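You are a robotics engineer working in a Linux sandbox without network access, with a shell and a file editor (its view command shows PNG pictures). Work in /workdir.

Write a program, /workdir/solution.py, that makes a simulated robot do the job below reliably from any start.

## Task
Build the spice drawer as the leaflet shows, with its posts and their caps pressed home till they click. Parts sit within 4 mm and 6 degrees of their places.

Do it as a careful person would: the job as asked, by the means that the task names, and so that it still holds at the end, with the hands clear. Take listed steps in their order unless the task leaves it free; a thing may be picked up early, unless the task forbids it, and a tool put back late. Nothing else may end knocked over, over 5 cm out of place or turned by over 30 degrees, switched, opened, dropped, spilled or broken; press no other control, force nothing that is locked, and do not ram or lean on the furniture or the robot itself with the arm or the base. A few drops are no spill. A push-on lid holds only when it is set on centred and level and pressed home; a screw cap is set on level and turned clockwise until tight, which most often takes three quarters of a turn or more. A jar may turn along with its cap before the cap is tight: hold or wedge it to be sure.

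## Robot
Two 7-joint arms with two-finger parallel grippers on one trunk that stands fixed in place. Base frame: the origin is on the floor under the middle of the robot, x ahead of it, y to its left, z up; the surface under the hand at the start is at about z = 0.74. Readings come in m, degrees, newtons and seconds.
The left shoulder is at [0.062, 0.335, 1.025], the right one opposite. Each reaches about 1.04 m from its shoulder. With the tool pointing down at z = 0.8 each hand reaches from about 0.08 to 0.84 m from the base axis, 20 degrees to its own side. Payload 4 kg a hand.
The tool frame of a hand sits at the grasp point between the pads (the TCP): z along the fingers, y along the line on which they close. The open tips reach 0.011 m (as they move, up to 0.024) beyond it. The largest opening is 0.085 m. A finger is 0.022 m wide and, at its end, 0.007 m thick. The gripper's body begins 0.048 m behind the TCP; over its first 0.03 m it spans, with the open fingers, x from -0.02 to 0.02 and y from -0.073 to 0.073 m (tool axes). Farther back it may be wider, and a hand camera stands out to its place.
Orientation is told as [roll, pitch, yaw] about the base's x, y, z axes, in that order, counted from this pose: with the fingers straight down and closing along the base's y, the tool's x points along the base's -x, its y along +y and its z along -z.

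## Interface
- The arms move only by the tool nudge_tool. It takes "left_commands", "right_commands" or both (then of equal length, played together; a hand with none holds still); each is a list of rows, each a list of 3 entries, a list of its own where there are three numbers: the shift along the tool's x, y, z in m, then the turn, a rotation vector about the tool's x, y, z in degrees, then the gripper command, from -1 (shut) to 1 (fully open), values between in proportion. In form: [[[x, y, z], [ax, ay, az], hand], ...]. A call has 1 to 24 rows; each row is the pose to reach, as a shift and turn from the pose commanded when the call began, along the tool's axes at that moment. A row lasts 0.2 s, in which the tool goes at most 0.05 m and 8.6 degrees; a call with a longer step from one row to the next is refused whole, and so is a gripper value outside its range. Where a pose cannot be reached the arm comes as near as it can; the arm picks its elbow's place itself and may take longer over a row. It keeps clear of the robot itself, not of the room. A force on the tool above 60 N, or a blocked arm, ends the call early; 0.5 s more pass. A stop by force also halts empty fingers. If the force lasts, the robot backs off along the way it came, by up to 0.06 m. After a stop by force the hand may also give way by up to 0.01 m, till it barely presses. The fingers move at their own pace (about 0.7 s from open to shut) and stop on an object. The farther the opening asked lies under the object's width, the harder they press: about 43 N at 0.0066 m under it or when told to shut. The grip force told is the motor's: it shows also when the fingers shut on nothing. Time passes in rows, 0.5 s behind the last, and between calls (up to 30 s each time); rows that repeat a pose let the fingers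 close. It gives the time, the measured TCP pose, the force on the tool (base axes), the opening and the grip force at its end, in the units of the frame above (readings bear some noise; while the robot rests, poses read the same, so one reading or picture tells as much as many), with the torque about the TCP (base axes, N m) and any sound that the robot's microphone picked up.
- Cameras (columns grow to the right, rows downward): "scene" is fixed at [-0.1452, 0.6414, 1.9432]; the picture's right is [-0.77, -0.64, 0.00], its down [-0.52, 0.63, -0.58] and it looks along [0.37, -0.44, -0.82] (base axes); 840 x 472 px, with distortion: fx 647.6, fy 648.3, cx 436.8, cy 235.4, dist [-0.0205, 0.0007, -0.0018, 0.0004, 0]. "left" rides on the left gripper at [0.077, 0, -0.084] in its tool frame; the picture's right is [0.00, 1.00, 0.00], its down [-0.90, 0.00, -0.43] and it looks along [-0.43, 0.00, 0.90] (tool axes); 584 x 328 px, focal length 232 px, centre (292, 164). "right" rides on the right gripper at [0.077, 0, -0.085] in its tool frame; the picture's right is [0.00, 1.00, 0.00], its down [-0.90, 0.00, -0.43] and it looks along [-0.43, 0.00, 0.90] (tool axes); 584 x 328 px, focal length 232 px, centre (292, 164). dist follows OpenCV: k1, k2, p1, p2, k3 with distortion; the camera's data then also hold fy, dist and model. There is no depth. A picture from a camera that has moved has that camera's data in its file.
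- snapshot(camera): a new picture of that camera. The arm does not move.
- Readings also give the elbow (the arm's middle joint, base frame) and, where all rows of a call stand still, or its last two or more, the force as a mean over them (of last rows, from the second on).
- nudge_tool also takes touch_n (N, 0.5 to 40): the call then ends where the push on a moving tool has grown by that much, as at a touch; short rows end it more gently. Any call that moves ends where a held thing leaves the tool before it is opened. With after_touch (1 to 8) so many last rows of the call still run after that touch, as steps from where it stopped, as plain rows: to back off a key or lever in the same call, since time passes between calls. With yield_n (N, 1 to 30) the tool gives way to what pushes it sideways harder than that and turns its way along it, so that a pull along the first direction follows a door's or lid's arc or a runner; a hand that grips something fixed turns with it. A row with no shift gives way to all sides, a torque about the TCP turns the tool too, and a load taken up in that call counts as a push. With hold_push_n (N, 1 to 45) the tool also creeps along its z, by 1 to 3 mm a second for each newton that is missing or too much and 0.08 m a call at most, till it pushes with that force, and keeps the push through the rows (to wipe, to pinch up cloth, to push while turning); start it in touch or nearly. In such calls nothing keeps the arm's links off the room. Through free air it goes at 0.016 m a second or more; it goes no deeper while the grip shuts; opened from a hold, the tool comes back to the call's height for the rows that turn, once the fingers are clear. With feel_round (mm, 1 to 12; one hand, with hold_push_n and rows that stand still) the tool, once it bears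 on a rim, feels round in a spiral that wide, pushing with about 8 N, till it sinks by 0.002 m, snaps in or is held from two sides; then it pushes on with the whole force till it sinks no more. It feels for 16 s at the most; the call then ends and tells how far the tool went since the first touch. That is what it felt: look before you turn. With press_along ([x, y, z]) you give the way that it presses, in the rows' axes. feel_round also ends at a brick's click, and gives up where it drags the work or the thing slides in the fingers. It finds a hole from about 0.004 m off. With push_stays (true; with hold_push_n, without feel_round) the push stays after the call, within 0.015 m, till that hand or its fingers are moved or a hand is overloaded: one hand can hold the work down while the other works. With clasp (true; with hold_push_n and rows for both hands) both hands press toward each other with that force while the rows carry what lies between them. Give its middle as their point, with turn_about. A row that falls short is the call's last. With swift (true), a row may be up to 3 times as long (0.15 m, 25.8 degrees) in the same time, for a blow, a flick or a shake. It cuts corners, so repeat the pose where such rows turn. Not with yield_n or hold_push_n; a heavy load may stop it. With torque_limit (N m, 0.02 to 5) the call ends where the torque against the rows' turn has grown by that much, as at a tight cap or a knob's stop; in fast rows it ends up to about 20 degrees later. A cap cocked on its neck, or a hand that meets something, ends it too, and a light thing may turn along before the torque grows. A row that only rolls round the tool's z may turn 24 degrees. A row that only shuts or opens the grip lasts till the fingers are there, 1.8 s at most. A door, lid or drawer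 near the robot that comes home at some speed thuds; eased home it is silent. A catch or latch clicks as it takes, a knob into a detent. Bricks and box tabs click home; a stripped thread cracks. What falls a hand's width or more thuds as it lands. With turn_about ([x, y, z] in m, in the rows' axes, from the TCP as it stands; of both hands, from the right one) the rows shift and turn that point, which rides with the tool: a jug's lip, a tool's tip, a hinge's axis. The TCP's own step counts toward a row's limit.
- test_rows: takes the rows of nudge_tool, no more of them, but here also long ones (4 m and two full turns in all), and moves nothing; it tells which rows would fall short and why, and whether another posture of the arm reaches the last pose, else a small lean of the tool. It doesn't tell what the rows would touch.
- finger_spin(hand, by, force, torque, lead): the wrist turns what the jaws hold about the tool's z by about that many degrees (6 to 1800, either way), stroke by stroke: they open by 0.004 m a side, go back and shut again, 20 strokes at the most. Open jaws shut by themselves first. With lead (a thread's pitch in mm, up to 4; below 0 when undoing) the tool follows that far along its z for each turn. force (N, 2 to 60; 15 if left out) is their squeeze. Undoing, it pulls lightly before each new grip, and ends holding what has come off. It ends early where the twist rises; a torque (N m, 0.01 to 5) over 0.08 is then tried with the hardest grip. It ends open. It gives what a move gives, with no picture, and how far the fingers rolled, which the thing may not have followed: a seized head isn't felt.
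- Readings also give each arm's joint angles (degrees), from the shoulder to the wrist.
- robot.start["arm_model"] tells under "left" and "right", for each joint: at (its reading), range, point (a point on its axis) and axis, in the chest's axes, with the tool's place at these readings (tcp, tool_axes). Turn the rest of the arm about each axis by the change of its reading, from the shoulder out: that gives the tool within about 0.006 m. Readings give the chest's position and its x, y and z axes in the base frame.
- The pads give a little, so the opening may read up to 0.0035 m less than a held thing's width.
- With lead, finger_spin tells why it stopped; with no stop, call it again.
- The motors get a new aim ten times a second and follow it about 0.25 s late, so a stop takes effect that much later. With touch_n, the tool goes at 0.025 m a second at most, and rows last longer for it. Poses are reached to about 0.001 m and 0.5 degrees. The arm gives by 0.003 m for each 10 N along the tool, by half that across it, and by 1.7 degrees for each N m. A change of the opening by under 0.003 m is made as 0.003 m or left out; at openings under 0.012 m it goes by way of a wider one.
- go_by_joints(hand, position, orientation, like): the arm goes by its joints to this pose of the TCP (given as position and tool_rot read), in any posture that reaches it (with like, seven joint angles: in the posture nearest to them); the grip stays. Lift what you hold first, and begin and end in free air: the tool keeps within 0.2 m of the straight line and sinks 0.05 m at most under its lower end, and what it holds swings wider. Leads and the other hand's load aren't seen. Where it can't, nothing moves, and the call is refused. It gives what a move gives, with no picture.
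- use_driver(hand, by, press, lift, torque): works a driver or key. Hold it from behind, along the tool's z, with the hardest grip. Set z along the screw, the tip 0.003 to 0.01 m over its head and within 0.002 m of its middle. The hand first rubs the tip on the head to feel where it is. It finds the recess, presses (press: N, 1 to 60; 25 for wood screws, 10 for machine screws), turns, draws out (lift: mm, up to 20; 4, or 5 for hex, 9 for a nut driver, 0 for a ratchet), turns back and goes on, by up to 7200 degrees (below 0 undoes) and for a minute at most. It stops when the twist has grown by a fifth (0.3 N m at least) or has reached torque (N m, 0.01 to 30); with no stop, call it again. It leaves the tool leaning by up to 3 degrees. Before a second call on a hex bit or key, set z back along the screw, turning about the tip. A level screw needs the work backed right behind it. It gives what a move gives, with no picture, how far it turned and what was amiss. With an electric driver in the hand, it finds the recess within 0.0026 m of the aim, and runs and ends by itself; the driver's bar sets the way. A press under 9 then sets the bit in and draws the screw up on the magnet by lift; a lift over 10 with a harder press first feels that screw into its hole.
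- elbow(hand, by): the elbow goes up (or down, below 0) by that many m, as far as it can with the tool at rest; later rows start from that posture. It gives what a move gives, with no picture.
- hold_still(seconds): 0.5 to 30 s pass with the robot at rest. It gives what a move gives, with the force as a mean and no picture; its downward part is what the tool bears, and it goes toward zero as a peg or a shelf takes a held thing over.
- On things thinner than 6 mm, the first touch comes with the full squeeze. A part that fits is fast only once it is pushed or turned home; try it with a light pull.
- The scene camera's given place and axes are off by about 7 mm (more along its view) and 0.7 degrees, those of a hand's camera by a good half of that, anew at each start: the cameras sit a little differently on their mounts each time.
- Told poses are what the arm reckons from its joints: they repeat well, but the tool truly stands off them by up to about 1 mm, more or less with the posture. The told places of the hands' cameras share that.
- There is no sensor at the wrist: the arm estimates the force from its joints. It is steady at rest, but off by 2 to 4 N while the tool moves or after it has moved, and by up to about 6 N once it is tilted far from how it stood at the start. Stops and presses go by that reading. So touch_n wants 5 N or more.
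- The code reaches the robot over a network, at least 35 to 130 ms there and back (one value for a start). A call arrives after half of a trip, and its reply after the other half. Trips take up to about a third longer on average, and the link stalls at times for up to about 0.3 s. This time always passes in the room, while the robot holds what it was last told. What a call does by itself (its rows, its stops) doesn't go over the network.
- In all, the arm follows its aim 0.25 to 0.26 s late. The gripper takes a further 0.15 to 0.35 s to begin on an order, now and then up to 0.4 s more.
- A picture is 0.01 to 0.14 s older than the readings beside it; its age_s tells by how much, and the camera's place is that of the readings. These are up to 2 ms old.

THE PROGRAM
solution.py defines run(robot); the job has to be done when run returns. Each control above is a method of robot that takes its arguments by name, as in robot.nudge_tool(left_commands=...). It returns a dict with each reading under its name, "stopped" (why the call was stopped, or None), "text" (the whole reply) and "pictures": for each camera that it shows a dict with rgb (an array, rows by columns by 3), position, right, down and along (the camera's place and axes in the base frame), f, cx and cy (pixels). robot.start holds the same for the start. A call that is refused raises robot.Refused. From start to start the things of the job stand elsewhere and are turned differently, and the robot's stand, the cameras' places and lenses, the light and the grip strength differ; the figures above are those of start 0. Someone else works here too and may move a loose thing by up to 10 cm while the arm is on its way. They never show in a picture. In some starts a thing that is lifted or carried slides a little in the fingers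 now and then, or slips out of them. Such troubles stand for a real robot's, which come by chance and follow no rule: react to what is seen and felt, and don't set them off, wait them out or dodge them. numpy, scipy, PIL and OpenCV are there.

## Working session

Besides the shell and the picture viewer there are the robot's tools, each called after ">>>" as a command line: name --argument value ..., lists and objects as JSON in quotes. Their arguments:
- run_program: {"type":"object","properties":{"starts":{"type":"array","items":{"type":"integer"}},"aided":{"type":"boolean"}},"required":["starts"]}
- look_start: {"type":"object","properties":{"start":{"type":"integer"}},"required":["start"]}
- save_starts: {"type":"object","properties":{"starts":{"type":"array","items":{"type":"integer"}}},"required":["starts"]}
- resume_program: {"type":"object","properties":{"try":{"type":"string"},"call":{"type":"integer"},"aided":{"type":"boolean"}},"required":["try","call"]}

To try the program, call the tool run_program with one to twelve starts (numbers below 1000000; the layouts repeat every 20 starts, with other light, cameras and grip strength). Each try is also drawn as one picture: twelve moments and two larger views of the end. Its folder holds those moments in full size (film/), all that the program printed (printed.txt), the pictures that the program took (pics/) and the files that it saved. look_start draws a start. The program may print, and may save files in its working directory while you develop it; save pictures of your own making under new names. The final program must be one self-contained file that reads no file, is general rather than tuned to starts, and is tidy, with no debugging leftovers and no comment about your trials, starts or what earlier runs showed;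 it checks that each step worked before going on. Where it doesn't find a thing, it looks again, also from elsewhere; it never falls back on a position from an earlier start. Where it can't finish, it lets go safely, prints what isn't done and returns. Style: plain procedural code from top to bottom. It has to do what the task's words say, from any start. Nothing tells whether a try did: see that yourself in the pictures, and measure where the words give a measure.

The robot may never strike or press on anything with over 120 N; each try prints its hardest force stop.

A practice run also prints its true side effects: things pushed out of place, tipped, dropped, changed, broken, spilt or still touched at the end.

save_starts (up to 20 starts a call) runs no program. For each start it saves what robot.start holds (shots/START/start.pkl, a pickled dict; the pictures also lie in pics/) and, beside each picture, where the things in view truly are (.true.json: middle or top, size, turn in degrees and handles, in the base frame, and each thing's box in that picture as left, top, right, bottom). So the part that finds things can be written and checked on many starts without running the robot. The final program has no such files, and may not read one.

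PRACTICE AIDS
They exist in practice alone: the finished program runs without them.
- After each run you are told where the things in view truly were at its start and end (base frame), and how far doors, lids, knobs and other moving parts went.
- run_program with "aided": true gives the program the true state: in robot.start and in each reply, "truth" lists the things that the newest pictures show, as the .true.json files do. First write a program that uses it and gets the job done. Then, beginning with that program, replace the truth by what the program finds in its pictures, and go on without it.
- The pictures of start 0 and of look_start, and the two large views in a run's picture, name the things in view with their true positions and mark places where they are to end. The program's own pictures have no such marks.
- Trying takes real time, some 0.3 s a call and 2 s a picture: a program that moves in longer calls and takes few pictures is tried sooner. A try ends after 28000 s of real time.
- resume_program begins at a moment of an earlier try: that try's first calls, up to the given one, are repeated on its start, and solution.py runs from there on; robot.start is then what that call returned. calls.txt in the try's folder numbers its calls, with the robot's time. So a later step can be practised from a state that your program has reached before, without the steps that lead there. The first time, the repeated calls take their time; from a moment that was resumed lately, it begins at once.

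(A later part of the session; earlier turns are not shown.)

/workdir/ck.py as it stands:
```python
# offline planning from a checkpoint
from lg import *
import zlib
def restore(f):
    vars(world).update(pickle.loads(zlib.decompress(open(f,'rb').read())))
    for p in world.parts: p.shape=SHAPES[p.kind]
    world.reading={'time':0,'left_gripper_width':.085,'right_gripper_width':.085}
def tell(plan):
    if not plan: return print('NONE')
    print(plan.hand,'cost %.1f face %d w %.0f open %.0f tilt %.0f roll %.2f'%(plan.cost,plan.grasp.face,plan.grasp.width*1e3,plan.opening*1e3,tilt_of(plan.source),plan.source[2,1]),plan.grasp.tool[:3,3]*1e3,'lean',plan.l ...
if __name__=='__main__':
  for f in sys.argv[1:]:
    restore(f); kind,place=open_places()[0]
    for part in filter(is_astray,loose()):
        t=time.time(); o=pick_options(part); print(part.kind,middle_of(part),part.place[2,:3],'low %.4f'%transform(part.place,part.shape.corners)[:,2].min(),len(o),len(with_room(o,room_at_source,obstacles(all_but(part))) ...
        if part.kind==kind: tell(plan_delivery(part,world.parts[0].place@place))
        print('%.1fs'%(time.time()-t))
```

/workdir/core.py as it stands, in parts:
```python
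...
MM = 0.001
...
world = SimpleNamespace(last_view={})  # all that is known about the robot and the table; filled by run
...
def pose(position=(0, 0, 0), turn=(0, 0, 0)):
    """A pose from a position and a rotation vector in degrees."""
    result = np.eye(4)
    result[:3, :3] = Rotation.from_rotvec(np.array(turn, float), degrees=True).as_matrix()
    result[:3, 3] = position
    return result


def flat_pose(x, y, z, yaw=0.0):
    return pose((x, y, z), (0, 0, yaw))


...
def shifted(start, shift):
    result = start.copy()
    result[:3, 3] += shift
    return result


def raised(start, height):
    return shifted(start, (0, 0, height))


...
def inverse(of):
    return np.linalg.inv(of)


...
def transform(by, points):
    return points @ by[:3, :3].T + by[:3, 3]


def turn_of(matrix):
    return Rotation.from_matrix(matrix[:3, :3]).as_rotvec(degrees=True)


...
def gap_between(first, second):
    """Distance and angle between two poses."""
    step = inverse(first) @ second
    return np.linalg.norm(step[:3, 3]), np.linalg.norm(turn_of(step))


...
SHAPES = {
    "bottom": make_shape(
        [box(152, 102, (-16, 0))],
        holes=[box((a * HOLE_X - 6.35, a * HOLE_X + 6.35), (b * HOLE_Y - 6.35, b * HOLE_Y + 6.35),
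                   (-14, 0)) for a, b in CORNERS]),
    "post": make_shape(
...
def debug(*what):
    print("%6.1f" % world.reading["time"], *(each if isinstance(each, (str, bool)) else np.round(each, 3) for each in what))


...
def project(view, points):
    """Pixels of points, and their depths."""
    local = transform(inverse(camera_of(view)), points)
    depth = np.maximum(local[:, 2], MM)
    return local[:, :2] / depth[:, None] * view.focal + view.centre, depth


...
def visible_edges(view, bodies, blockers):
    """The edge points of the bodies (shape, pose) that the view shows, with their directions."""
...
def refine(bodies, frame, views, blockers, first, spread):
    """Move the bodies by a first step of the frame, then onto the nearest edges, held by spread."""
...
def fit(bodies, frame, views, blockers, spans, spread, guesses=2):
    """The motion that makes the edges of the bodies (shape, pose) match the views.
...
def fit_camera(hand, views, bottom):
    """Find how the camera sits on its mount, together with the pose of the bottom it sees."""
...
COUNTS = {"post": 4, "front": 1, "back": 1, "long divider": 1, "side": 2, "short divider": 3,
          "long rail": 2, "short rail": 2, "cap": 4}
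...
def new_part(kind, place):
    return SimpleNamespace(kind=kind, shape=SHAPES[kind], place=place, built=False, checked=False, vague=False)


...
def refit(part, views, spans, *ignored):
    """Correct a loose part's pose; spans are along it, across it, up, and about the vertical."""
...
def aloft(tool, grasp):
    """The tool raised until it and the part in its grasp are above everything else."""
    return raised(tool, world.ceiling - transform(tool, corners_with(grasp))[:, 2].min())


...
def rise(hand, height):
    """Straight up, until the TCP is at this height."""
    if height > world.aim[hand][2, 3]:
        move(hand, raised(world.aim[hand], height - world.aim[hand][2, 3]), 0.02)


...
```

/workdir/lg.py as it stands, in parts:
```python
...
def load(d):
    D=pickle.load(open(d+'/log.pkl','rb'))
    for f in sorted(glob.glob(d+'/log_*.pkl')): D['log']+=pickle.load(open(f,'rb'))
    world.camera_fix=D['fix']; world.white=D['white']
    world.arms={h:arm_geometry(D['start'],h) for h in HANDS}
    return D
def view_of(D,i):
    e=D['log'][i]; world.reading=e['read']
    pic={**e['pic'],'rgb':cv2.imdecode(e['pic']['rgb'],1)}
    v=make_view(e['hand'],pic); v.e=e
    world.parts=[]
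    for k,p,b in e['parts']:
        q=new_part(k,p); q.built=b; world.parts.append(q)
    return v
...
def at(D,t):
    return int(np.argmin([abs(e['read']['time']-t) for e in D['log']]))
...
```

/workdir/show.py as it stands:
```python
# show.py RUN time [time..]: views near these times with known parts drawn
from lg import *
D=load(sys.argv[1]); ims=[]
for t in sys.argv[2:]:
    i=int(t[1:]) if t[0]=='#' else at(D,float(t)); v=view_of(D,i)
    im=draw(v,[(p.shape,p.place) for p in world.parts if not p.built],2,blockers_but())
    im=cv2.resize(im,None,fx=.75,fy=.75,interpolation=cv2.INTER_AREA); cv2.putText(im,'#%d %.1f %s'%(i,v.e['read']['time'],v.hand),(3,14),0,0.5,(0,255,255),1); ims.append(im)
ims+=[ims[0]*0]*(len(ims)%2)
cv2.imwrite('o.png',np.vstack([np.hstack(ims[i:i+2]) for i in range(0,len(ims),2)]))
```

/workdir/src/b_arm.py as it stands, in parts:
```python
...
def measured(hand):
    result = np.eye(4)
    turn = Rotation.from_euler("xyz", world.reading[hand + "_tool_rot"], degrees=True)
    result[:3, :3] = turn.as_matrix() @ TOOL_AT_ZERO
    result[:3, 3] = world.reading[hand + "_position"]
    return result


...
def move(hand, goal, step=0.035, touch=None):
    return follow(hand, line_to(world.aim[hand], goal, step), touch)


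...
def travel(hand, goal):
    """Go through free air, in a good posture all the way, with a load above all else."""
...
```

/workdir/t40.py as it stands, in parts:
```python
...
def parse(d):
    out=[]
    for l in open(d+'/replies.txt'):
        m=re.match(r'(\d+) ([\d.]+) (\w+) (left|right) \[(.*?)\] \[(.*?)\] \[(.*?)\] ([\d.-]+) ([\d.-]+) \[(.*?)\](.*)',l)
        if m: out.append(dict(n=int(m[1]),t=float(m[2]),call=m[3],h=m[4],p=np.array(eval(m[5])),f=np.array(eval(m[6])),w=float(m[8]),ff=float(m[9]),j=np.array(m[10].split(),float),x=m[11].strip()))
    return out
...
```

```bash
cd /workdir && cat > t43.py <<'EOF'
from lg import *
import copy
for run,idx,h,b0 in (('106',range(30,45),'right',(0.679,0.062,77)),('109',range(0,15),'right',(.635,0,-90)),('103',range(15,30),'left',(.527,.099,-90))):
    D=load('runs/026_start'+run)
    vs=[view_of(D,i) for i in idx]; assert all(v.hand==h for v in vs)
    bottom=flat_pose(*b0[:2],.759,b0[2]); world.parts=[]
    world.camera_fix[h]=np.eye(4)
    b,share=fit_camera(h,vs[:7],bottom); b,share=fit_camera(h,vs,b)
    print(run,'%.2f'%share,b[:3,3]*1e3,world.camera_fix[h][:3,3]*1e3,turn_of(world.camera_fix[h]))
    for v in vs:
        r0=refine([(SHAPES['bottom'],b)],b,[v],[],np.zeros(6),[1e-6]*6)
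        r=fit([(SHAPES['bottom'],b)],b,[v],[],[.005,.005,.005,0,0,0],[.005]*3+[1]*3)
        m=inverse(b)@r.motion@b
        print('   %.2f %.2f'%(r0.share,r.share),r.count,(r.motion@b-b)[:3,3]*1e3,turn_of(r.motion),'age',v.e['pic']['age_s'],np.int32(v.e['read'][h+'_joint angles']),v.e['read'][h+'_force'])
EOF
python3 t43.py
```

```text
106 0.62 [678.52  60.68 759.  ] [-0.42  0.26  5.9 ] [ 0.83 -0.39  0.5 ]
   0.72 0.95 133 [-1.36  0.12 -0.03] [-0.22  0.1   0.02] age 0.015 [  2  38 -30  65  -4  69  65] [0.9, 0.6, 0.4]
   0.95 0.99 181 [ 0.31 -0.21  0.4 ] [-0.12  0.04 -0.14] age 0.021 [ 32  64 -19  17  18  98  91] [2.5, -1.2, 0.3]
   0.93 0.94 179 [ 0.28  0.51 -0.07] [-0.22  0.15 -0.13] age 0.04 [ 31  64 -23  18  21  98 141] [1.9, -1.1, -1.1]
   0.31 0.94 147 [-2.03  1.68  0.15] [-0.23  0.43  0.19] age 0.021 [ -5  52 -24  57 -27  67  90] [0.8, 0.0, 0.3]
   0.96 0.99 140 [-0.17 -0.61  0.53] [-0.02 -0.07 -0.11] age 0.029 [ 26  60 -20  26  17  84   4] [1.2, -0.2, 0.9]
   0.34 0.99 154 [0.8  2.74 2.12] [ 0.1  -0.37  0.18] age 0.035 [  34   39  -29   92   79   53 -107] [1.0, 1.2, -2.4]
   0.96 1.00 113 [-0.2   0.3   0.68] [-0.06 -0.15  0.01] age 0.032 [ 33  58 -23  44  39  73 -74] [1.6, -0.2, -0.7]
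   0.99 1.00 163 [0.29 0.48 0.26] [-0.14  0.19  0.02] age 0.032 [ 17  54 -23  36  19  66   0] [0.8, -1.3, -0.6]
   0.81 0.83 161 [0.03 0.08 0.15] [-0.06  0.03  0.09] age 0.029 [  0  47 -26  53  14  58  10] [1.8, -0.2, 0.0]
   0.83 0.86 167 [-0.17  0.25 -0.67] [0.12 0.21 0.07] age 0.031 [-14  45 -26  55   7  59  27] [1.4, 0.0, -0.7]
   0.59 0.56 87 [ 0.35  0.08 -0.34] [ 0.04 -0.06  0.04] age 0.03 [-26  50 -25  46   2  67  42] [1.8, -0.1, -1.7]
   0.24 0.83 41 [-1.56  0.16 -1.23] [ 0.08 -0.17  0.12] age 0.039 [-76  27 -65 103   8  46  42] [0.2, -0.1, -1.8]
   0.67 0.90 67 [-0.86  0.58 -1.08] [ 0.43 -0.16  0.16] age 0.026 [-64  24 -76 111  21  40  10] [1.4, 0.0, 0.1]
   0.69 0.74 131 [-0.41 -0.14  1.24] [-0.07 -0.13  0.17] age 0.018 [-34  24 -71 108  36  41 -23] [0.9, -0.4, 0.2]
   0.54 0.96 149 [0.78 0.67 1.69] [ 0.12 -0.43  0.11] age 0.028 [ -1  31 -60  96  47  50 -45] [1.7, 1.2, -2.2]
109 0.78 [634.69  -0.9  759.  ] [ 0.17 -0.13  3.35] [ 0.15 -0.47  0.28]
   0.98 0.97 142 [-0.61  0.2  -0.78] [-0.08 -0.07 -0.01] age 0.025 [  3  37 -29  65  -5  69  65] [-0.2, -1.6, 0.3]
   0.94 0.97 151 [0.09 0.13 0.74] [-0.09  0.02 -0.01] age 0.047 [ 27  56 -23  37  19  88  88] [0.3, -0.2, -0.4]
   0.81 0.94 142 [ 0.35  0.33 -0.11] [-0.11  0.04 -0.01] age 0.042 [ 21  49 -25  52  19  81 137] [0.8, -0.3, 1.1]
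   0.89 0.97 158 [-0.65  0.19 -0.03] [0.11 0.02 0.04] age 0.048 [-14  47 -28  69 -27  65  96] [-0.4, -2.4, -1.1]
   0.94 0.94 153 [ 0.03 -0.44  0.32] [0.11 0.05 0.01] age 0.047 [ 20  51 -23  47  17  73   2] [0.6, -1.2, -0.4]
   0.99 1.00 121 [-0.06  0.47  0.26] [-0.18 -0.28 -0.03] age 0.02 [  28   33  -33  107   84   52 -116] [0.4, -1.7, 0.1]
   1.00 1.00 146 [0.13 0.3  0.05] [-0.11 -0.07  0.01] age 0.017 [ 26  48 -25  66  41  63 -80] [0.5, -0.6, 0.3]
   1.00 0.98 170 [ 0.13 -0.05 -0.15] [-0.11  0.19  0.02] age 0.016 [  8  44 -26  57  18  56   0] [0.0, -1.5, 0.4]
   0.92 0.90 172 [ 0.26 -0.04  0.11] [0.01 0.18 0.1 ] age 0.044 [-10  40 -30  66  13  53  14] [-0.8, -1.1, 0.0]
   0.81 0.76 144 [ 0.   -0.36  0.58] [0.18 0.24 0.05] age 0.031 [-23  41 -27  64   4  56  33] [1.1, -1.4, 0.6]
   0.60 0.60 108 [ 0.05 -0.62  0.06] [-0.07  0.04  0.01] age 0.049 [-34  48 -26  51   0  67  49] [0.3, -2.1, 1.4]
   0.60 0.69 42 [-1.49 -4.57  4.67] [-0.05 -0.2  -0.19] age 0.034 [-86  27 -64 102   4  50  55] [0.3, -1.8, 0.1]
   0.66 0.77 79 [-0.03  0.5  -0.63] [ 0.1  -0.45 -0.2 ] age 0.042 [-82  23 -82 114  14  41  26] [-0.2, -2.5, 0.2]
   0.80 0.96 147 [-0.07  0.64 -0.05] [ 0.54 -1.07  0.04] age 0.033 [-57  22 -85 116  31  39 -13] [0.3, -2.9, 1.0]
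   0.99 0.99 150 [ 0.3  -0.33 -0.18] [ 0.27 -0.33  0.02] age 0.04 [-19  28 -75 107  48  48 -46] [0.1, -1.7, 0.9]
103 0.81 [526.72  99.6  759.  ] [-3.03  0.44  7.84] [0.23 0.02 0.42]
   0.99 0.89 151 [ 0.74 -0.48  1.03] [-0.22  0.03  0.03] age 0.113 [  3  38 -30  65  -4  69  65] [-0.8, -0.1, -0.2]
   0.98 0.99 153 [-0.13  0.03  0.56] [0.05 0.05 0.03] age 0.102 [ 13  35 -32  81  19  68  82] [0.1, -1.2, 1.0]
   0.79 0.82 146 [ 0.27 -0.16 -0.23] [-0.    0.22 -0.02] age 0.121 [  4  32 -38  89  21  65 132] [-0.2, -1.1, 0.1]
   0.97 0.97 158 [ 0.02 -0.03 -0.33] [-0.05 -0.09 -0.01] age 0.103 [-33  35 -32  93 -30  63 110] [-2.0, -1.8, 0.0]
   0.88 0.99 153 [-0.4   0.04 -0.17] [-0.14  0.06 -0.03] age 0.101 [  4  32 -33  87  19  56  -2] [-1.8, 0.7, -0.5]
   0.99 0.99 122 [ 0.08 -0.37 -0.33] [ 0.19 -0.46  0.07] age 0.11 [   9   29  -65  132   89   65 -134] [-0.7, -0.1, 1.3]
   1.00 1.00 148 [ 0.27 -0.1   0.1 ] [ 0.07 -0.13  0.02] age 0.106 [ 15  32 -33 100  47  51 -94] [-1.7, -0.3, -0.5]
   0.99 0.98 182 [ 0.05  0.04 -0.1 ] [ 0.04  0.05 -0.01] age 0.111 [-12  28 -38  90  17  42   1] [-0.7, 0.0, -1.7]
   0.83 0.89 180 [-0.2  -0.21 -0.51] [-0.05  0.15 -0.11] age 0.117 [-33  27 -40  91   7  44  25] [-0.6, -0.3, -1.8]
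   0.99 0.98 138 [ 0.35 -0.28  0.46] [-0.2   0.1   0.04] age 0.103 [-45  31 -34  83  -1  51  48] [-1.1, -2.6, -0.4]
   0.90 0.99 100 [-0.04 -1.12  0.51] [-0.35  0.11  0.03] age 0.106 [-52  41 -29  65  -3  65  63] [-0.7, 0.4, -0.6]
   0.56 0.88 16 [-0.17 -0.57  0.52] [-0.   -0.03  0.15] age 0.125 [-107   28  -63  101    0   59   77] [0.7, 0.7, -0.5]
   0.81 0.88 72 [ 0.19 -1.14 -0.77] [-0.18 -0.52  0.14] age 0.111 [-125   22  -95  120    1   49   60] [-0.1, 0.9, -0.1]
   0.70 0.84 135 [ 0.02 -0.73 -1.33] [-0.72 -0.99 -0.08] age 0.117 [-122   24 -125  131   12   40   19] [0.0, 0.8, 0.4]
   0.87 0.89 148 [ 0.03  0.73 -0.17] [-0.34 -0.25 -0.05] age 0.113 [ -71   21 -119  129   38   43  -40] [0.3, 0.1, 0.6]
```

```bash
cd /workdir && cat > t44.py <<'EOF'
from lg import *
from scipy.optimize import least_squares
for run,idx,h,b0 in (('106',range(30,45),'right',(0.679,0.062,77)),('106',range(45,60),'left',(0.679,0.062,77)),('105',range(0,15),'right',(.659,0.016,2))):
    D=load('runs/026_start'+run)
    vs=[view_of(D,i) for i in idx]; assert all(v.hand==h for v in vs)
    bottom=flat_pose(*b0[:2],.759,b0[2]); world.parts=[]
    world.camera_fix[h]=np.eye(4)
    b,share=fit_camera(h,vs[:7],bottom); b,share=fit_camera(h,vs,b)
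    print(run,'%.2f'%share,b[:3,3]*1e3,world.camera_fix[h][:3,3]*1e3,turn_of(world.camera_fix[h]))
    obs=[]; sh=SHAPES['bottom']
    for v in vs:
        r=fit([(sh,b)],b,[v],[],[.005,.005,.005,0,0,0],[.005]*3+[1]*3)
        if r.count<100 or r.share<0.8: continue
        p,_=visible_edges(v,[(sh,r.motion@b)],[]); loc=transform(inverse(r.motion@b),p); k=loc[:,2]>-1e-4
        obs.append((v,loc[k],project(v,p[k])[0]))
    fix0=world.camera_fix[h].copy()
    def res(x,per=False):
        world.camera_fix[h]=fix0@pose(x[:3]*1e-3,x[3:6]); bb=b@pose((x[6]*1e-3,x[7]*1e-3,x[9]*1e-3 if len(x)>9 else 0),(x[10],x[11],x[8]) if len(x)>9 else (0,0,x[8]))
        r=[project(v,transform(bb,l))[0]-px for v,l,px in obs]
        return [np.sqrt((q**2).mean()) for q in r] if per else np.concatenate(r).ravel()
    print('  start',np.array(res(np.zeros(9),True)))
    for n in (9,12):
        s=least_squares(res,np.zeros(n),diff_step=None,x_scale=1.0); print('  ',s.x,np.array(res(s.x,True)))
EOF
python3 t44.py; sed -n 1,22p runs/026_start106/replies.txt | cut -c1-170
```

```text
106 0.62 [678.52  60.68 759.  ] [-0.42  0.26  5.9 ] [ 0.83 -0.39  0.5 ]
  start [0.66 0.37 0.27 1.26 0.43 1.81 0.36 0.22 0.12 0.26 0.83]
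   [ 0.61 -0.43 -0.12 -0.08 -0.02 -0.01  0.24 -0.1   0.01] [0.58 0.45 0.38 1.05 0.74 1.48 0.52 0.2  0.23 0.52 0.74]
   [ 0.59  0.93 -2.86  0.08 -0.05 -0.03  0.18  0.36  0.04  3.08  0.03  0.01] [0.53 0.37 0.36 0.78 0.62 1.39 0.34 0.21 0.27 0.49 0.75]
106 0.99 [677.81  61.3  759.  ] [-1.59  2.44  1.65] [ 0.06 -0.42 -0.19]
  start [0.11 0.13 0.19 0.16 0.08 0.18 0.15 0.12 0.07 0.22 0.13 0.17]
   [ 0.12 -0.22 -0.04 -0.03 -0.02  0.01 -0.01 -0.08 -0.02] [0.11 0.06 0.11 0.17 0.07 0.17 0.16 0.09 0.12 0.17 0.17 0.15]
   [ 0.13 -0.03 -0.51 -0.01 -0.02  0.02 -0.05 -0.02 -0.02  0.51  0.04 -0.03] [0.1  0.07 0.09 0.15 0.12 0.1  0.12 0.08 0.1  0.17 0.17 0.15]
105 0.73 [662.2   16.59 759.  ] [ 1.86 -0.85  6.33] [-0.16  0.04  0.54]
  start [0.32 0.22 0.25 0.57 0.31 0.92 0.25 0.41 0.43 0.38 0.21 0.56 0.95]
   [-0.37  0.04 -0.04  0.02  0.05 -0.01 -0.11  0.06  0.  ] [0.39 0.25 0.33 0.62 0.32 0.84 0.2  0.47 0.39 0.41 0.23 0.5  0.88]
   [-0.32  0.04  0.58  0.04  0.05 -0.    0.02 -0.04 -0.   -0.69  0.29 -0.01] [0.38 0.29 0.32 0.63 0.26 0.8  0.22 0.45 0.34 0.35 0.21 0.49 0.83]
1 2.5 go_by left [0.4283, 0.3853, 1.0442] [1.2, -0.4, 0.6] [0.17, 0.07, -0.06] 0.0851 0.0 [-60  24 -73  94  23  79 128] 
2 5.0 go_by left [0.3297, 0.4999, 1.08] [0.2, 0.7, -0.8] [-0.06, 0.03, -0.06] 0.0851 0.1 [-99  27 -98  97  27  87 108] 
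3 7.4 go_by right [0.4713, -0.1403, 1.0611] [0.0, -0.1, 0.2] [0.06, 0.19, -0.31] 0.0851 0.1 [ -2  28 -38  72  10  88 115] 
4 9.5 go_by right [0.5254, -0.0853, 1.0452] [-0.6, -0.2, -0.4] [-0.24, -0.03, -0.25] 0.0851 0.1 [  1  36 -32  63   1  85  90] 
5 11.6 go_by right [0.5805, -0.0306, 1.0307] [2.2, 0.0, 1.8] [-0.22, 0.54, -0.13] 0.0851 0.0 [  2  38 -29  65  -5  69  65] 
7 16.1 go_by right [0.6036, 0.0157, 0.987] [0.4, -0.3, 1.2] [-0.11, 0.07, -0.37] 0.0851 0.1 [ 18  51 -24  42   6  86  75] 
8 18.0 go_by right [0.6266, 0.0624, 0.9445] [2.1, -1.1, 0.4] [-0.09, 0.65, -0.38] 0.0851 0.0 [ 32  64 -19  17  17  98  92] 
10 20.2 go_by right [0.6276, 0.0598, 0.9448] [1.3, -0.6, -0.7] [-0.16, 0.49, -0.28] 0.0851 0.0 [ 31  64 -21  18  19  98 116] 
11 22.4 go_by right [0.6281, 0.0577, 0.9452] [0.8, 0.1, -1.8] [-0.26, 0.41, -0.09] 0.0851 0.1 [ 30  64 -23  19  21  97 141] 
13 26.0 go_by right [0.6796, -0.0569, 0.9836] [1.0, -0.7, 0.7] [-0.2, 0.14, 0.0] 0.0851 0.0 [ -5  52 -24  57 -27  67  90] 
15 29.4 go_by right [0.6811, -0.0016, 0.9676] [1.5, 0.3, -0.1] [0.06, 0.27, -0.34] 0.0851 0.1 [  8  46 -25  60   0  54  41] 
16 32.1 go_by right [0.6829, 0.0538, 0.9509] [1.8, -0.2, -0.6] [-0.16, 0.39, -0.09] 0.0851 0.1 [ 27  61 -19  25  15  84   4] 
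18 35.4 go_by right [0.6306, 0.0551, 0.9475] [2.8, 1.3, -2.3] [-0.5, 0.44, 0.06] 0.0851 0.2 [ 22  42 -28  74  39  46 -42] 
19 39.4 go_by right [0.578, 0.058, 0.9458] [1.9, 1.4, -1.3] [-0.54, 0.34, -0.44] 0.0851 0.0 [  34   39  -28   92   79   52 -107] 
21 42.5 go_by right [0.6619, 0.0648, 0.9019] [2.2, 0.5, -0.8] [-0.45, 0.36, -0.17] 0.0851 0.1 [ 33  59 -23  43  40  73 -73] 
23 45.3 go_by right [0.7182, 0.0284, 0.9508] [3.0, -0.2, 0.3] [-0.31, 0.69, -0.2] 0.0851 0.1 [ 24  54 -24  45  33  65 -40] 
24 48.3 go_by right [0.773, -0.0081, 0.9997] [1.3, 0.3, -1.8] [-0.36, 0.34, -0.17] 0.0851 0.0 [ 16  55 -24  35  20  67   0] 
26 50.0 go_by right [0.7725, -0.1584, 0.9991] [1.3, 0.7, 0.5] [-0.4, 0.5, -0.27] 0.0851 0.0 [  0  47 -26  52  14  59  11] 
28 51.9 go_by right [0.7732, -0.3074, 0.9995] [1.2, 0.9, -2.0] [-0.46, 0.31, -0.15] 0.0851 0.0 [-14  46 -25  54   7  60  27] 
30 54.4 go_by right [0.7735, -0.4564, 0.9996] [0.7, -0.7, -0.3] [-0.31, 0.25, -0.05] 0.0851 0.1 [-25  50 -24  44   2  68  42] 
32 56.9 go_by right [0.6379, -0.4573, 0.9994] [1.2, -0.2, -0.7] [-0.23, 0.42, -0.17] 0.0851 0.1 [-41  33 -32  79   0  53  46] 
33 59.2 go_by right [0.503, -0.4568, 1.0001] [0.8, -1.2, -1.0] [-0.18, 0.31, -0.07] 0.0851 0.0 [-75  27 -64 102   9  47  42] 
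```

```bash
cd /workdir && awk '$1>613 && $1<628' runs/026_start108/debug.txt | cut -c1-130 | grep  "drawer"; awk '$2>608 && $2<640' runs/026_start108/replies.txt | cut -c1-250; python3 tr.py 2>&1 | head -3; cat tr.py; python3 show.py runs/026_start108 613.1 620.9 627.7
```

```text
 613.1   drawer left 0.772 575 [ 0.04 -0.07  0.  ] [-0.    0.   -0.01]
 613.1   drawer right 0.686 863 [ 0.54 -0.34  0.38] [-0.01  0.01  0.07]
 620.9   drawer left 0.733 191 [ 2.2  -0.15  0.  ] [0.   0.   1.37]
 620.9   drawer right 0.668 789 [ 0.97 -0.98  0.17] [-0.01 -0.04 -0.23]
 623.6   drawer left 0.678 643 [0.1  0.13 0.  ] [ 0.    0.   -0.02]
 623.6   drawer right 0.697 839 [ 1.36 -0.41  0.24] [-0.01 -0.04 -0.06]
 625.1   drawer left 0.677 629 [0.05 0.26 0.  ] [0.   0.   0.03]
 625.1   drawer right 0.685 839 [ 1.26 -0.66  0.27] [-0.01 -0.03 -0.07]
 626.4   drawer left 0.681 618 [0.02 0.01 0.  ] [-0.  0. -0.]
 626.4   drawer right 0.679 840 [ 1.35 -0.67  0.24] [-0.01 -0.04 -0.07]
 627.7   drawer left 0.68 618 [-0.08 -0.09  0.  ] [-0.    0.    0.01]
 627.7   drawer right 0.695 839 [ 1.4  -0.58  0.21] [-0.01 -0.03 -0.08]
357 608.7 go_by right [0.4432, -0.1744, 0.9748] [0.7, -1.4, 0.2] [0.05, -0.2, 0.23] 0.0851 0.0 [-51  26 -79 118  22  33  84] 
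360 610.4 nudge left [0.6216, -0.0313, 0.9202] [0.4, 1.0, 0.3] [-0.15, 0.1, 0.08] 0.006 37.7 [ 17  52 -24  52   7  69  56] 
363 611.8 nudge left [0.6215, -0.0308, 0.9139] [0.1, -0.2, 1.4] [0.05, -0.09, 0.01] 0.006 37.6 [ 16  53 -24  53   6  69  57] 
364 613.1 nudge left [0.6225, -0.0313, 0.905] [0.2, -0.1, 1.5] [0.04, -0.27, 0.21] 0.006 37.5 [ 16  53 -24  53   7  67  57] 
367 617.0 nudge left [0.6263, -0.0304, 0.8674] [-4.3, 1.6, -1.6] [-0.24, 0.14, 0.2] 0.006 37.2 [ 16  55 -24  56   7  62  56] stopped in row 14 (left hand): the force on the tool changed by as much as was asked; the commanded pose now lies on the row'
368 620.9 nudge left [0.6267, -0.0314, 0.8223] [-6.8, 0.0, 7.0] [0.25, -0.1, 0.44] 0.006 37.6 [ 16  58 -23  58   8  57  57] 
371 622.9 nudge left [0.6283, -0.0303, 0.9197] [0.0, 0.3, 0.1] [-0.02, -0.04, 0.17] 0.006 37.5 [ 17  53 -24  51   7  69  57] 
372 623.6 nudge left [0.6321, -0.031, 0.9208] [1.0, 0.3, 2.0] [-0.19, 0.15, 0.03] 0.006 37.7 [ 18  53 -23  50   8  70  55] 
375 625.1 nudge left [0.6323, -0.0311, 0.9218] [0.3, 0.3, 0.3] [-0.21, 0.14, -0.02] 0.006 37.9 [ 18  53 -23  49   8  71  55] 
378 626.4 nudge left [0.6321, -0.031, 0.9218] [0.2, 0.4, 0.4] [-0.21, 0.13, 0.0] 0.006 37.5 [ 18  53 -23  49   8  71  55] 
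381 627.7 nudge left [0.6321, -0.031, 0.9216] [0.3, 0.4, 0.4] [-0.21, 0.16, -0.02] 0.006 37.5 [ 18  53 -23  49   8  71  55] 
384 629.0 nudge left [0.6324, -0.0306, 0.9151] [0.8, 0.3, 1.3] [-0.13, 0.04, 0.14] 0.006 37.5 [ 18  53 -22  49   8  70  54] 
385 630.6 nudge left [0.6326, -0.0312, 0.9095] [0.0, 1.6, 2.8] [-0.16, -0.07, 0.19] 0.006 37.9 [ 18  54 -22  50   8  69  54] stopped in row 4 (left hand): the force on the tool changed by as much as was asked; the commanded pose now lies on the row's
386 631.8 nudge left [0.6326, -0.0309, 0.9095] [-1.3, 1.4, 9.6] [0.31, 0.04, 0.1] 0.006 37.4 [ 18  54 -22  50   8  70  54] 
389 633.0 nudge left [0.6316, -0.0307, 0.9182] [0.7, 0.6, -0.8] [-0.21, 0.08, -0.01] 0.006 37.4 [ 18  53 -23  50   7  71  55] 
390 633.8 nudge left [0.6318, -0.031, 0.9182] [0.7, 0.2, -0.6] [-0.13, 0.08, 0.02] 0.006 37.5 [ 18  53 -23  50   7  70  55] 
393 635.0 nudge left [0.6318, -0.031, 0.9181] [0.7, 0.2, -0.5] [-0.12, 0.09, 0.02] 0.006 37.6 [ 18  53 -23  50   7  70  55] 
396 636.3 nudge left [0.6318, -0.031, 0.9181] [0.7, 0.2, -0.6] [-0.12, 0.07, 0.03] 0.006 37.8 [ 18  53 -23  50   7  70  55] 
399 637.6 nudge left [0.6318, -0.031, 0.9181] [0.7, 0.2, -0.5] [-0.12, 0.08, 0.02] 0.006 37.7 [ 18  53 -23  50   7  70  55] 
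402 639.0 nudge left [0.6311, -0.0303, 0.9124] [0.8, -0.2, -0.9] [-0.1, 0.08, -0.02] 0.006 37.6 [ 18  53 -23  50   8  69  55] 
Traceback (most recent call last):
  File "/workdir/tr.py", line 4, in <module>
    D=load(sys.argv[1]); seen=[]
# truth history of things: tr.py RUN name-substring
import pickle,sys,numpy as np
from lg import load
D=load(sys.argv[1]); seen=[]
for e in D['log']:
    for t in e['truth'] or []:
        if any(s in t['name'] for s in sys.argv[2:]):
            c=np.array(t['centre'])
            if c[2]>0.86: continue
            if not any(n==t['name'] and np.abs(c-p).max()<0.0015 and abs(y-t['yaw'])<1.5 for n,p,y in seen):
                seen.append((t['name'],c,t['yaw'])); print(e['read']['time'],e['hand'],t['name'],t['centre'],t['yaw'],t['tilt'])
```

```bash
cd /workdir && grep -E "^367 " runs/026_start108/replies.txt | cut -c130-; grep -E "^ *(366|367|368)\b" runs/026_start108/calls.txt | cut -c1-600; cat runs/02[2-6]*/replies.txt | grep -o "stopped.*" | sed -E 's/row [0-9]+/row N/; s/(left|right) hand/H/; s/[0-9.]+/#/g' | sort | uniq -c | sort -rn | cut -c1-330
```

```text
ped in row 14 (left hand): the force on the tool changed by as much as was asked; the commanded pose now lies on the row's line, as far along as the tool got
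366 613.4 s snapshot
367 617.0 s nudge_tool
368 620.9 s nudge_tool
     43 stopped in row N (H): the force on the tool changed by as much as was asked; the commanded pose now lies on the row's line, as far along as the tool got
     12 stopped in row N (H): the held thing left the tool; the commanded pose is now the measured one
      3 stopped (H): the held thing left the tool; the commanded pose is now the measured one heard: thud
      1 stopped in row N (H): the held thing left the tool; the commanded pose is now the measured one heard: thud
      1 stopped in row N (H): the force on the tool changed by as much as was asked; the commanded pose now lies on the row's line, as far along as the tool got heard: snap
      1 stopped (H): the held thing left the tool; the commanded pose is now the measured one
```

```bash
cd /workdir && cat > t45.py <<'EOF'
from t40 import *
np.set_printoptions(precision=1)
for d in sorted(glob.glob('runs/02[2-6]_*')):
    R=parse(d)
    for i,r in enumerate(R):
        if 'changed by' in r['x']:
            p=[q for q in R[:i] if q['h']==r['h']][-1]; n=[q for q in R[i+1:] if q['h']==r['h']][0]
            print(d[5:8],d[-3:],r['n'],(r['p']-p['p'])*1e3,r['f'],'next',(n['p']-r['p'])*1e3,n['f'],'w%.0f'%(r['w']*1e3))
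EOF
python3 t45.py
```

```text
026 100 255 [-0.1  0.2 -0.5] [2.  0.8 0. ] next [ 0.  -0.3 12.5] [ 1.6  0.9 -1.4] w24
026 100 1007 [-0.5 -0.2 -7.1] [-1.2  1.8  1.6] next [0. 0. 0.] [-1.1  1.6  1. ] w31
026 103 924 [-0.2 -0.1 -0.1] [-1.   0.6  2.2] next [-0.1 -0.3 12.6] [-0.9  0.2  1.9] w31
026 103 937 [ 0.1  0.1 -5.2] [0.5 1.3 2.6] next [ 0.1 -0.2 -0.2] [-0.5  1.7  3.4] w31
026 103 938 [ 0.1 -0.2 -0.2] [-0.5  1.7  3.4] next [-0.8 -0.5 11. ] [-1.7  1.2  1. ] w31
026 104 107 [-0.4  0.  -8.2] [-1.7  0.3  2.5] next [0.  0.1 0.1] [-1.4  0.2  2. ] w14
026 105 582 [  0.8   0.5 -19.5] [-0.5  0.3  1.7] next [1.7 0.  0. ] [-2.4  0.8  8.4] w0
026 105 612 [  0.6  -0.1 -20. ] [-1.7 -0.7  1.7] next [ 0.2  0.  -0.1] [-4.6 -1.3  7.4] w0
026 105 641 [  0.2  -0.4 -19.2] [-2.1 -2.3  2.4] next [ 1.3  0.2 -0.1] [-4.4 -2.9  8. ] w0
026 105 669 [  0.3  -0.2 -19.2] [-1.6 -0.3  3. ] next [ 2.4  0.6 -0.2] [-4.5  0.1  6.8] w0
026 105 697 [  0.1  -0.6 -19.8] [-1.  -1.3  2.5] next [3.6 1.4 0. ] [-3.9 -1.6  7. ] w0
026 105 726 [  0.3   0.  -20.4] [-2.1 -1.5  3.3] next [ 1.4 -0.1  0. ] [-4.  -1.9  7.3] w0
026 105 755 [  0.1   0.1 -19.3] [-0.4 -1.1  2.5] next [ 4.2 -0.2 -0.2] [-1.   0.1  6.7] w0
026 106 1061 [-0.1  0.1 -6.1] [ 2.6 -0.3 -0.7] next [-0.1  0.2 -3.4] [ 3.3  0.4 -1.1] w31
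026 107 143 [ 0.7 -0.9 -4. ] [2.  1.7 2.1] next [0.2 0.  0. ] [2.2 1.7 2.3] w14
026 108 367 [  3.8   0.9 -37.6] [-4.3  1.6 -1.6] next [  0.4  -1.  -45.1] [-6.8  0.   7. ] w6
026 108 385 [ 0.2 -0.6 -5.6] [0.  1.6 2.8] next [0.  0.3 0. ] [-1.3  1.4  9.6] w6
026 108 403 [ 0.1 -0.5 -3. ] [0.6 0.8 0.7] next [-0.2  0.2  0. ] [0.3 0.8 1.4] w6
026 108 404 [-0.2  0.2  0. ] [0.3 0.8 1.4] next [-1.   0.2  9.3] [ 0.3  0.2 -0.2] w6
026 108 422 [-0.1  0.1  0. ] [-0.2  0.8  3.1] next [-0.7  0.8  9.2] [ 1.5  0.4 -0.6] w6
026 108 439 [ 0.1  0.  -2.6] [0.5 0.  1.9] next [0. 0. 0.] [-1.1  1.1  9.2] w6
026 108 457 [ 0.5 -0.8 -2.9] [-0.2  1.4  2.2] next [-0.1  0.  -0.1] [-0.7  1.6  2.4] w6
026 108 458 [-0.1  0.  -0.1] [-0.7  1.6  2.4] next [-0.8  0.2  8.8] [ 0.3  1.5 -0.8] w6
026 108 475 [ 0.6  0.1 -3.4] [-0.5  1.6  2.6] next [-0.1  0.   0. ] [-0.6  1.6  2.6] w6
026 108 476 [-0.1  0.   0. ] [-0.6  1.6  2.6] next [-0.4  0.   8.4] [-0.9  0.7  0.4] w6
026 108 494 [ 0.3  0.  -0.1] [-2.   0.4  1.7] next [-1.3  0.3  8.6] [-0.8  0.4 -0.9] w6
026 108 511 [ 0.   0.  -4.9] [-0.5  0.3  3.8] next [ 0.   0.  -0.1] [-1.8  1.2 10. ] w6
026 108 529 [-0.1  0.  -3.1] [0.1 2.3 3.9] next [-0.1  0.1  0. ] [-0.3  1.9  3.7] w6
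026 108 530 [-0.1  0.1  0. ] [-0.3  1.9  3.7] next [0.1 0.  9.3] [0.1 1.6 0.8] w6
026 108 547 [ 0.5  0.2 -2.9] [0.  0.5 1.7] next [ 0.2  0.3 -0.9] [0.6 0.9 0.4] w6
026 108 548 [ 0.2  0.3 -0.9] [0.6 0.9 0.4] next [-1.2 -0.6 10.3] [ 0.  -1.1 -1.9] w6
026 108 565 [ 0.  -0.1 -3.8] [-1.  -0.8  1.8] next [ 0.  -0.1 -0.1] [-2.6  0.3  8.1] w6
026 108 583 [-0.8 -1.2 -6.3] [-1.4  0.8  2.6] next [0.  0.  0.1] [-2.5  0.9  5.1] w6
026 108 601 [ 0.  -0.3 -3.5] [-1.5  0.2  1.1] next [-0.1  0.1  0. ] [-1.5  0.2  1.1] w6
026 108 602 [-0.1  0.1  0. ] [-1.5  0.2  1.1] next [-1.  -0.2  8.5] [-0.7  0.8 -1.4] w6
```

```bash
cd /workdir && cat > ed.py <<'EOF'
def sub(f,a,b):
    f='src/'+[x for x in __import__('os').listdir('src') if x.startswith(f)][0]
    s=open(f).read(); assert s.count(a)==1,(f,a,s.count(a)); open(f,'w').write(s.replace(a,b))
EOF
python3 - <<'EOF'
from ed import sub
sub('b_','''            world.aim[hand] = shifted(poses[-1], (share - 1) * line)
''','''            on_line = shifted(poses[-1], (share - 1) * line)
            if gap_between(on_line, measured(hand))[0] < 2 * MM:  # else the hand has given way
                world.aim[hand] = on_line
''')
sub('f_','''    for _ in range(2):
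        move(hand, raised(world.aim[hand], height - measured(hand)[2, 3]), 0.003, touch)
''','''    start = world.aim[hand]
    for _ in range(2):
        move(hand, raised(start, world.aim[hand][2, 3] - start[2, 3] + height - measured(hand)[2, 3]), 0.003, touch)
''')
sub('f_','''        rise(hand, (bottom.place @ place @ plan.grasp.tool)[2, 3] + clear)
    else:''','''        rise(hand, (bottom.place @ place @ plan.grasp.tool)[2, 3] + clear)
        travel(hand, aloft(world.aim[hand], plan.grasp))
    else:''')
sub('d_f','''    if share < 0.62:''','''    if share < 0.62 - 0.06 * world.troubles:''')
EOF
awk '$1>625 && $1<635' runs/026_start105/debug.txt | cut -c1-150; python3 show.py runs/026_start105 633.3 705; grep -E "^ *[0-9.]+ +confirm" runs/026_*/debug.txt | awk '{for(i=1;i<=NF;i++) if($i ~ /^0\.[0-9]+$/ && $(i-1) ~ /^[a-z]+$/){if($i<0.5) print; break}}' | cut -c1-120
```

```text
 626.5   drawer left 0.749 7013 [ 0.25 -0.19  0.01] [0.   0.   0.03]
 626.5   placed front 0.744 1648 [-0.44  0.02  0.  ] [-0.    0.   -0.08]
 626.5 BUILD back left 0.262 [0.62 0.23] to [ 0.61 -0.07] heading 0.035 tilt 15.0 [30.13  0.   60.27] 0.022 
 633.3   confirm back 0.261 188 [-2.53 -0.49 -0.  ]
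 633.3 NOTE gone 0.261 0.261
 633.3 TROUBLE Trouble( the back is not where it was [0.62 0.23 0.78]
runs/026_start105/debug.txt: 633.3   confirm back 0.261 188 [-2.53 -0.49 -0.  ]
```

View /workdir/o.png

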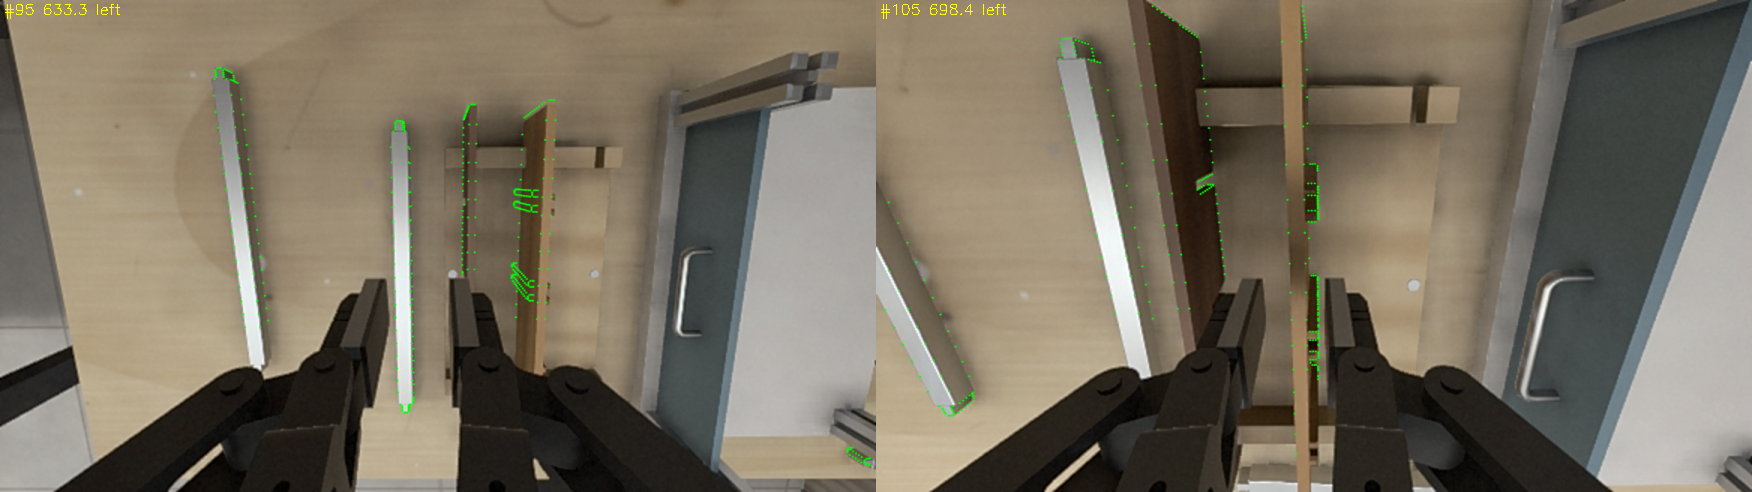

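```bash
cd /workdir && cat > t46.py <<'EOF'
from lg import *
import core
core.debug=lambda *a:None
for d in sorted(glob.glob('runs/026_*')):
    D=load(d); n=[i for i,e in enumerate(D['log']) if e['parts']][0]
    vs=[view_of(D,i) for i in range(n-30,n)]; view_of(D,n); allp=world.parts; out=d[-3:]
    for kind in ('front','back'):
        p=[q for q in allp if q.kind==kind][0]
        for ctx in (0,1):
            order=list(COUNTS); world.parts=[q for q in allp if q is not p and (ctx or q.kind=='bottom' or order.index(q.kind)<order.index(kind))]
            r=[refit(new_part(kind,p.place@pose(turn=(0,0,t))),vs,np.array([6,2,3,2])*MM) for t in (0,180)]
            out+=' | %s %.2f %.2f (%d %d)'%(kind[0],r[0].share,r[1].share,r[0].merit,r[1].merit)
    # at the pick
    for kind in ('front','back'):
        import re
        ts=[float(l.split()[0]) for l in open(d+'/debug.txt') if 'confirm '+kind in l][:3]
        ii=[at(D,t) for t in ts]
        if d.endswith('105') and kind=='back': ii=ii[:1]
        v=[view_of(D,i) for i in ii]; p=[q for q in world.parts if q.kind==kind][0]
        r=[refit(new_part(kind,p.place@pose(turn=(0,0,t))),v[:2],np.array([8,5,0,4])*MM,p) for t in (0,180)]
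        out+=' || %.2f %.2f'%(r[0].share,r[1].share)
    print(out)
EOF
python3 t46.py
```

```text
100 | f 0.78 0.23 (246 -136) | f 0.78 0.23 (246 -136) | b 0.76 0.48 (487 118) | b 0.76 0.48 (487 118) || 0.75 0.53 || 0.75 0.38
101 | f 0.83 0.70 (450 154) | f 0.83 0.70 (450 154) | b 0.78 0.48 (580 120) | b 0.78 0.48 (580 120) || 0.75 0.28 || 0.74 0.40
102 | f 0.72 0.22 (207 -160) | f 0.72 0.22 (207 -160) | b 0.77 0.54 (497 158) | b 0.77 0.54 (497 158) || 0.78 0.39 || 0.79 0.38
103 | f 0.67 0.20 (172 -177) | f 0.67 0.20 (172 -177) | b 0.71 0.45 (437 100) | b 0.71 0.45 (437 100) || 0.69 0.37 || 0.72 0.35
104 | f 0.72 0.21 (207 -175) | f 0.72 0.21 (207 -175) | b 0.77 0.48 (485 118) | b 0.77 0.48 (485 118) || 0.75 0.31 || 0.76 0.29
105 | f 0.69 0.22 (212 -161) | f 0.69 0.22 (212 -161) | b 0.59 0.55 (122 301) | b 0.59 0.55 (122 301) || 0.76 0.22 || 0.26 0.80
106 | f 0.65 0.19 (175 -210) | f 0.65 0.19 (175 -210) | b 0.69 0.46 (399 82) | b 0.69 0.46 (399 82) || 0.70 0.31 || 0.68 0.50
107 | f 0.78 0.23 (241 -133) | f 0.78 0.23 (241 -133) | b 0.78 0.51 (488 132) | b 0.78 0.51 (488 132) || 0.70 0.30 || 0.69 0.45
108 | f 0.73 0.61 (518 166) | f 0.73 0.61 (518 166) | b 0.78 0.47 (610 112) | b 0.78 0.47 (610 112) || 0.72 0.48 || 0.70 0.43
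109 | f 0.71 0.21 (206 -169) | f 0.71 0.21 (206 -169) | b 0.75 0.51 (464 135) | b 0.75 0.51 (464 135) || 0.73 0.32 || 0.79 0.29
110 | f 0.83 0.26 (264 -94) | f 0.83 0.26 (264 -94) | b 0.79 0.50 (507 134) | b 0.79 0.50 (507 134) || 0.64 0.29 || 0.70 0.45
111 | f 0.87 0.25 (275 -112) | f 0.87 0.25 (275 -112) | b 0.79 0.57 (555 154) | b 0.79 0.57 (555 154) || 0.73 0.48 || 0.72 0.46
```

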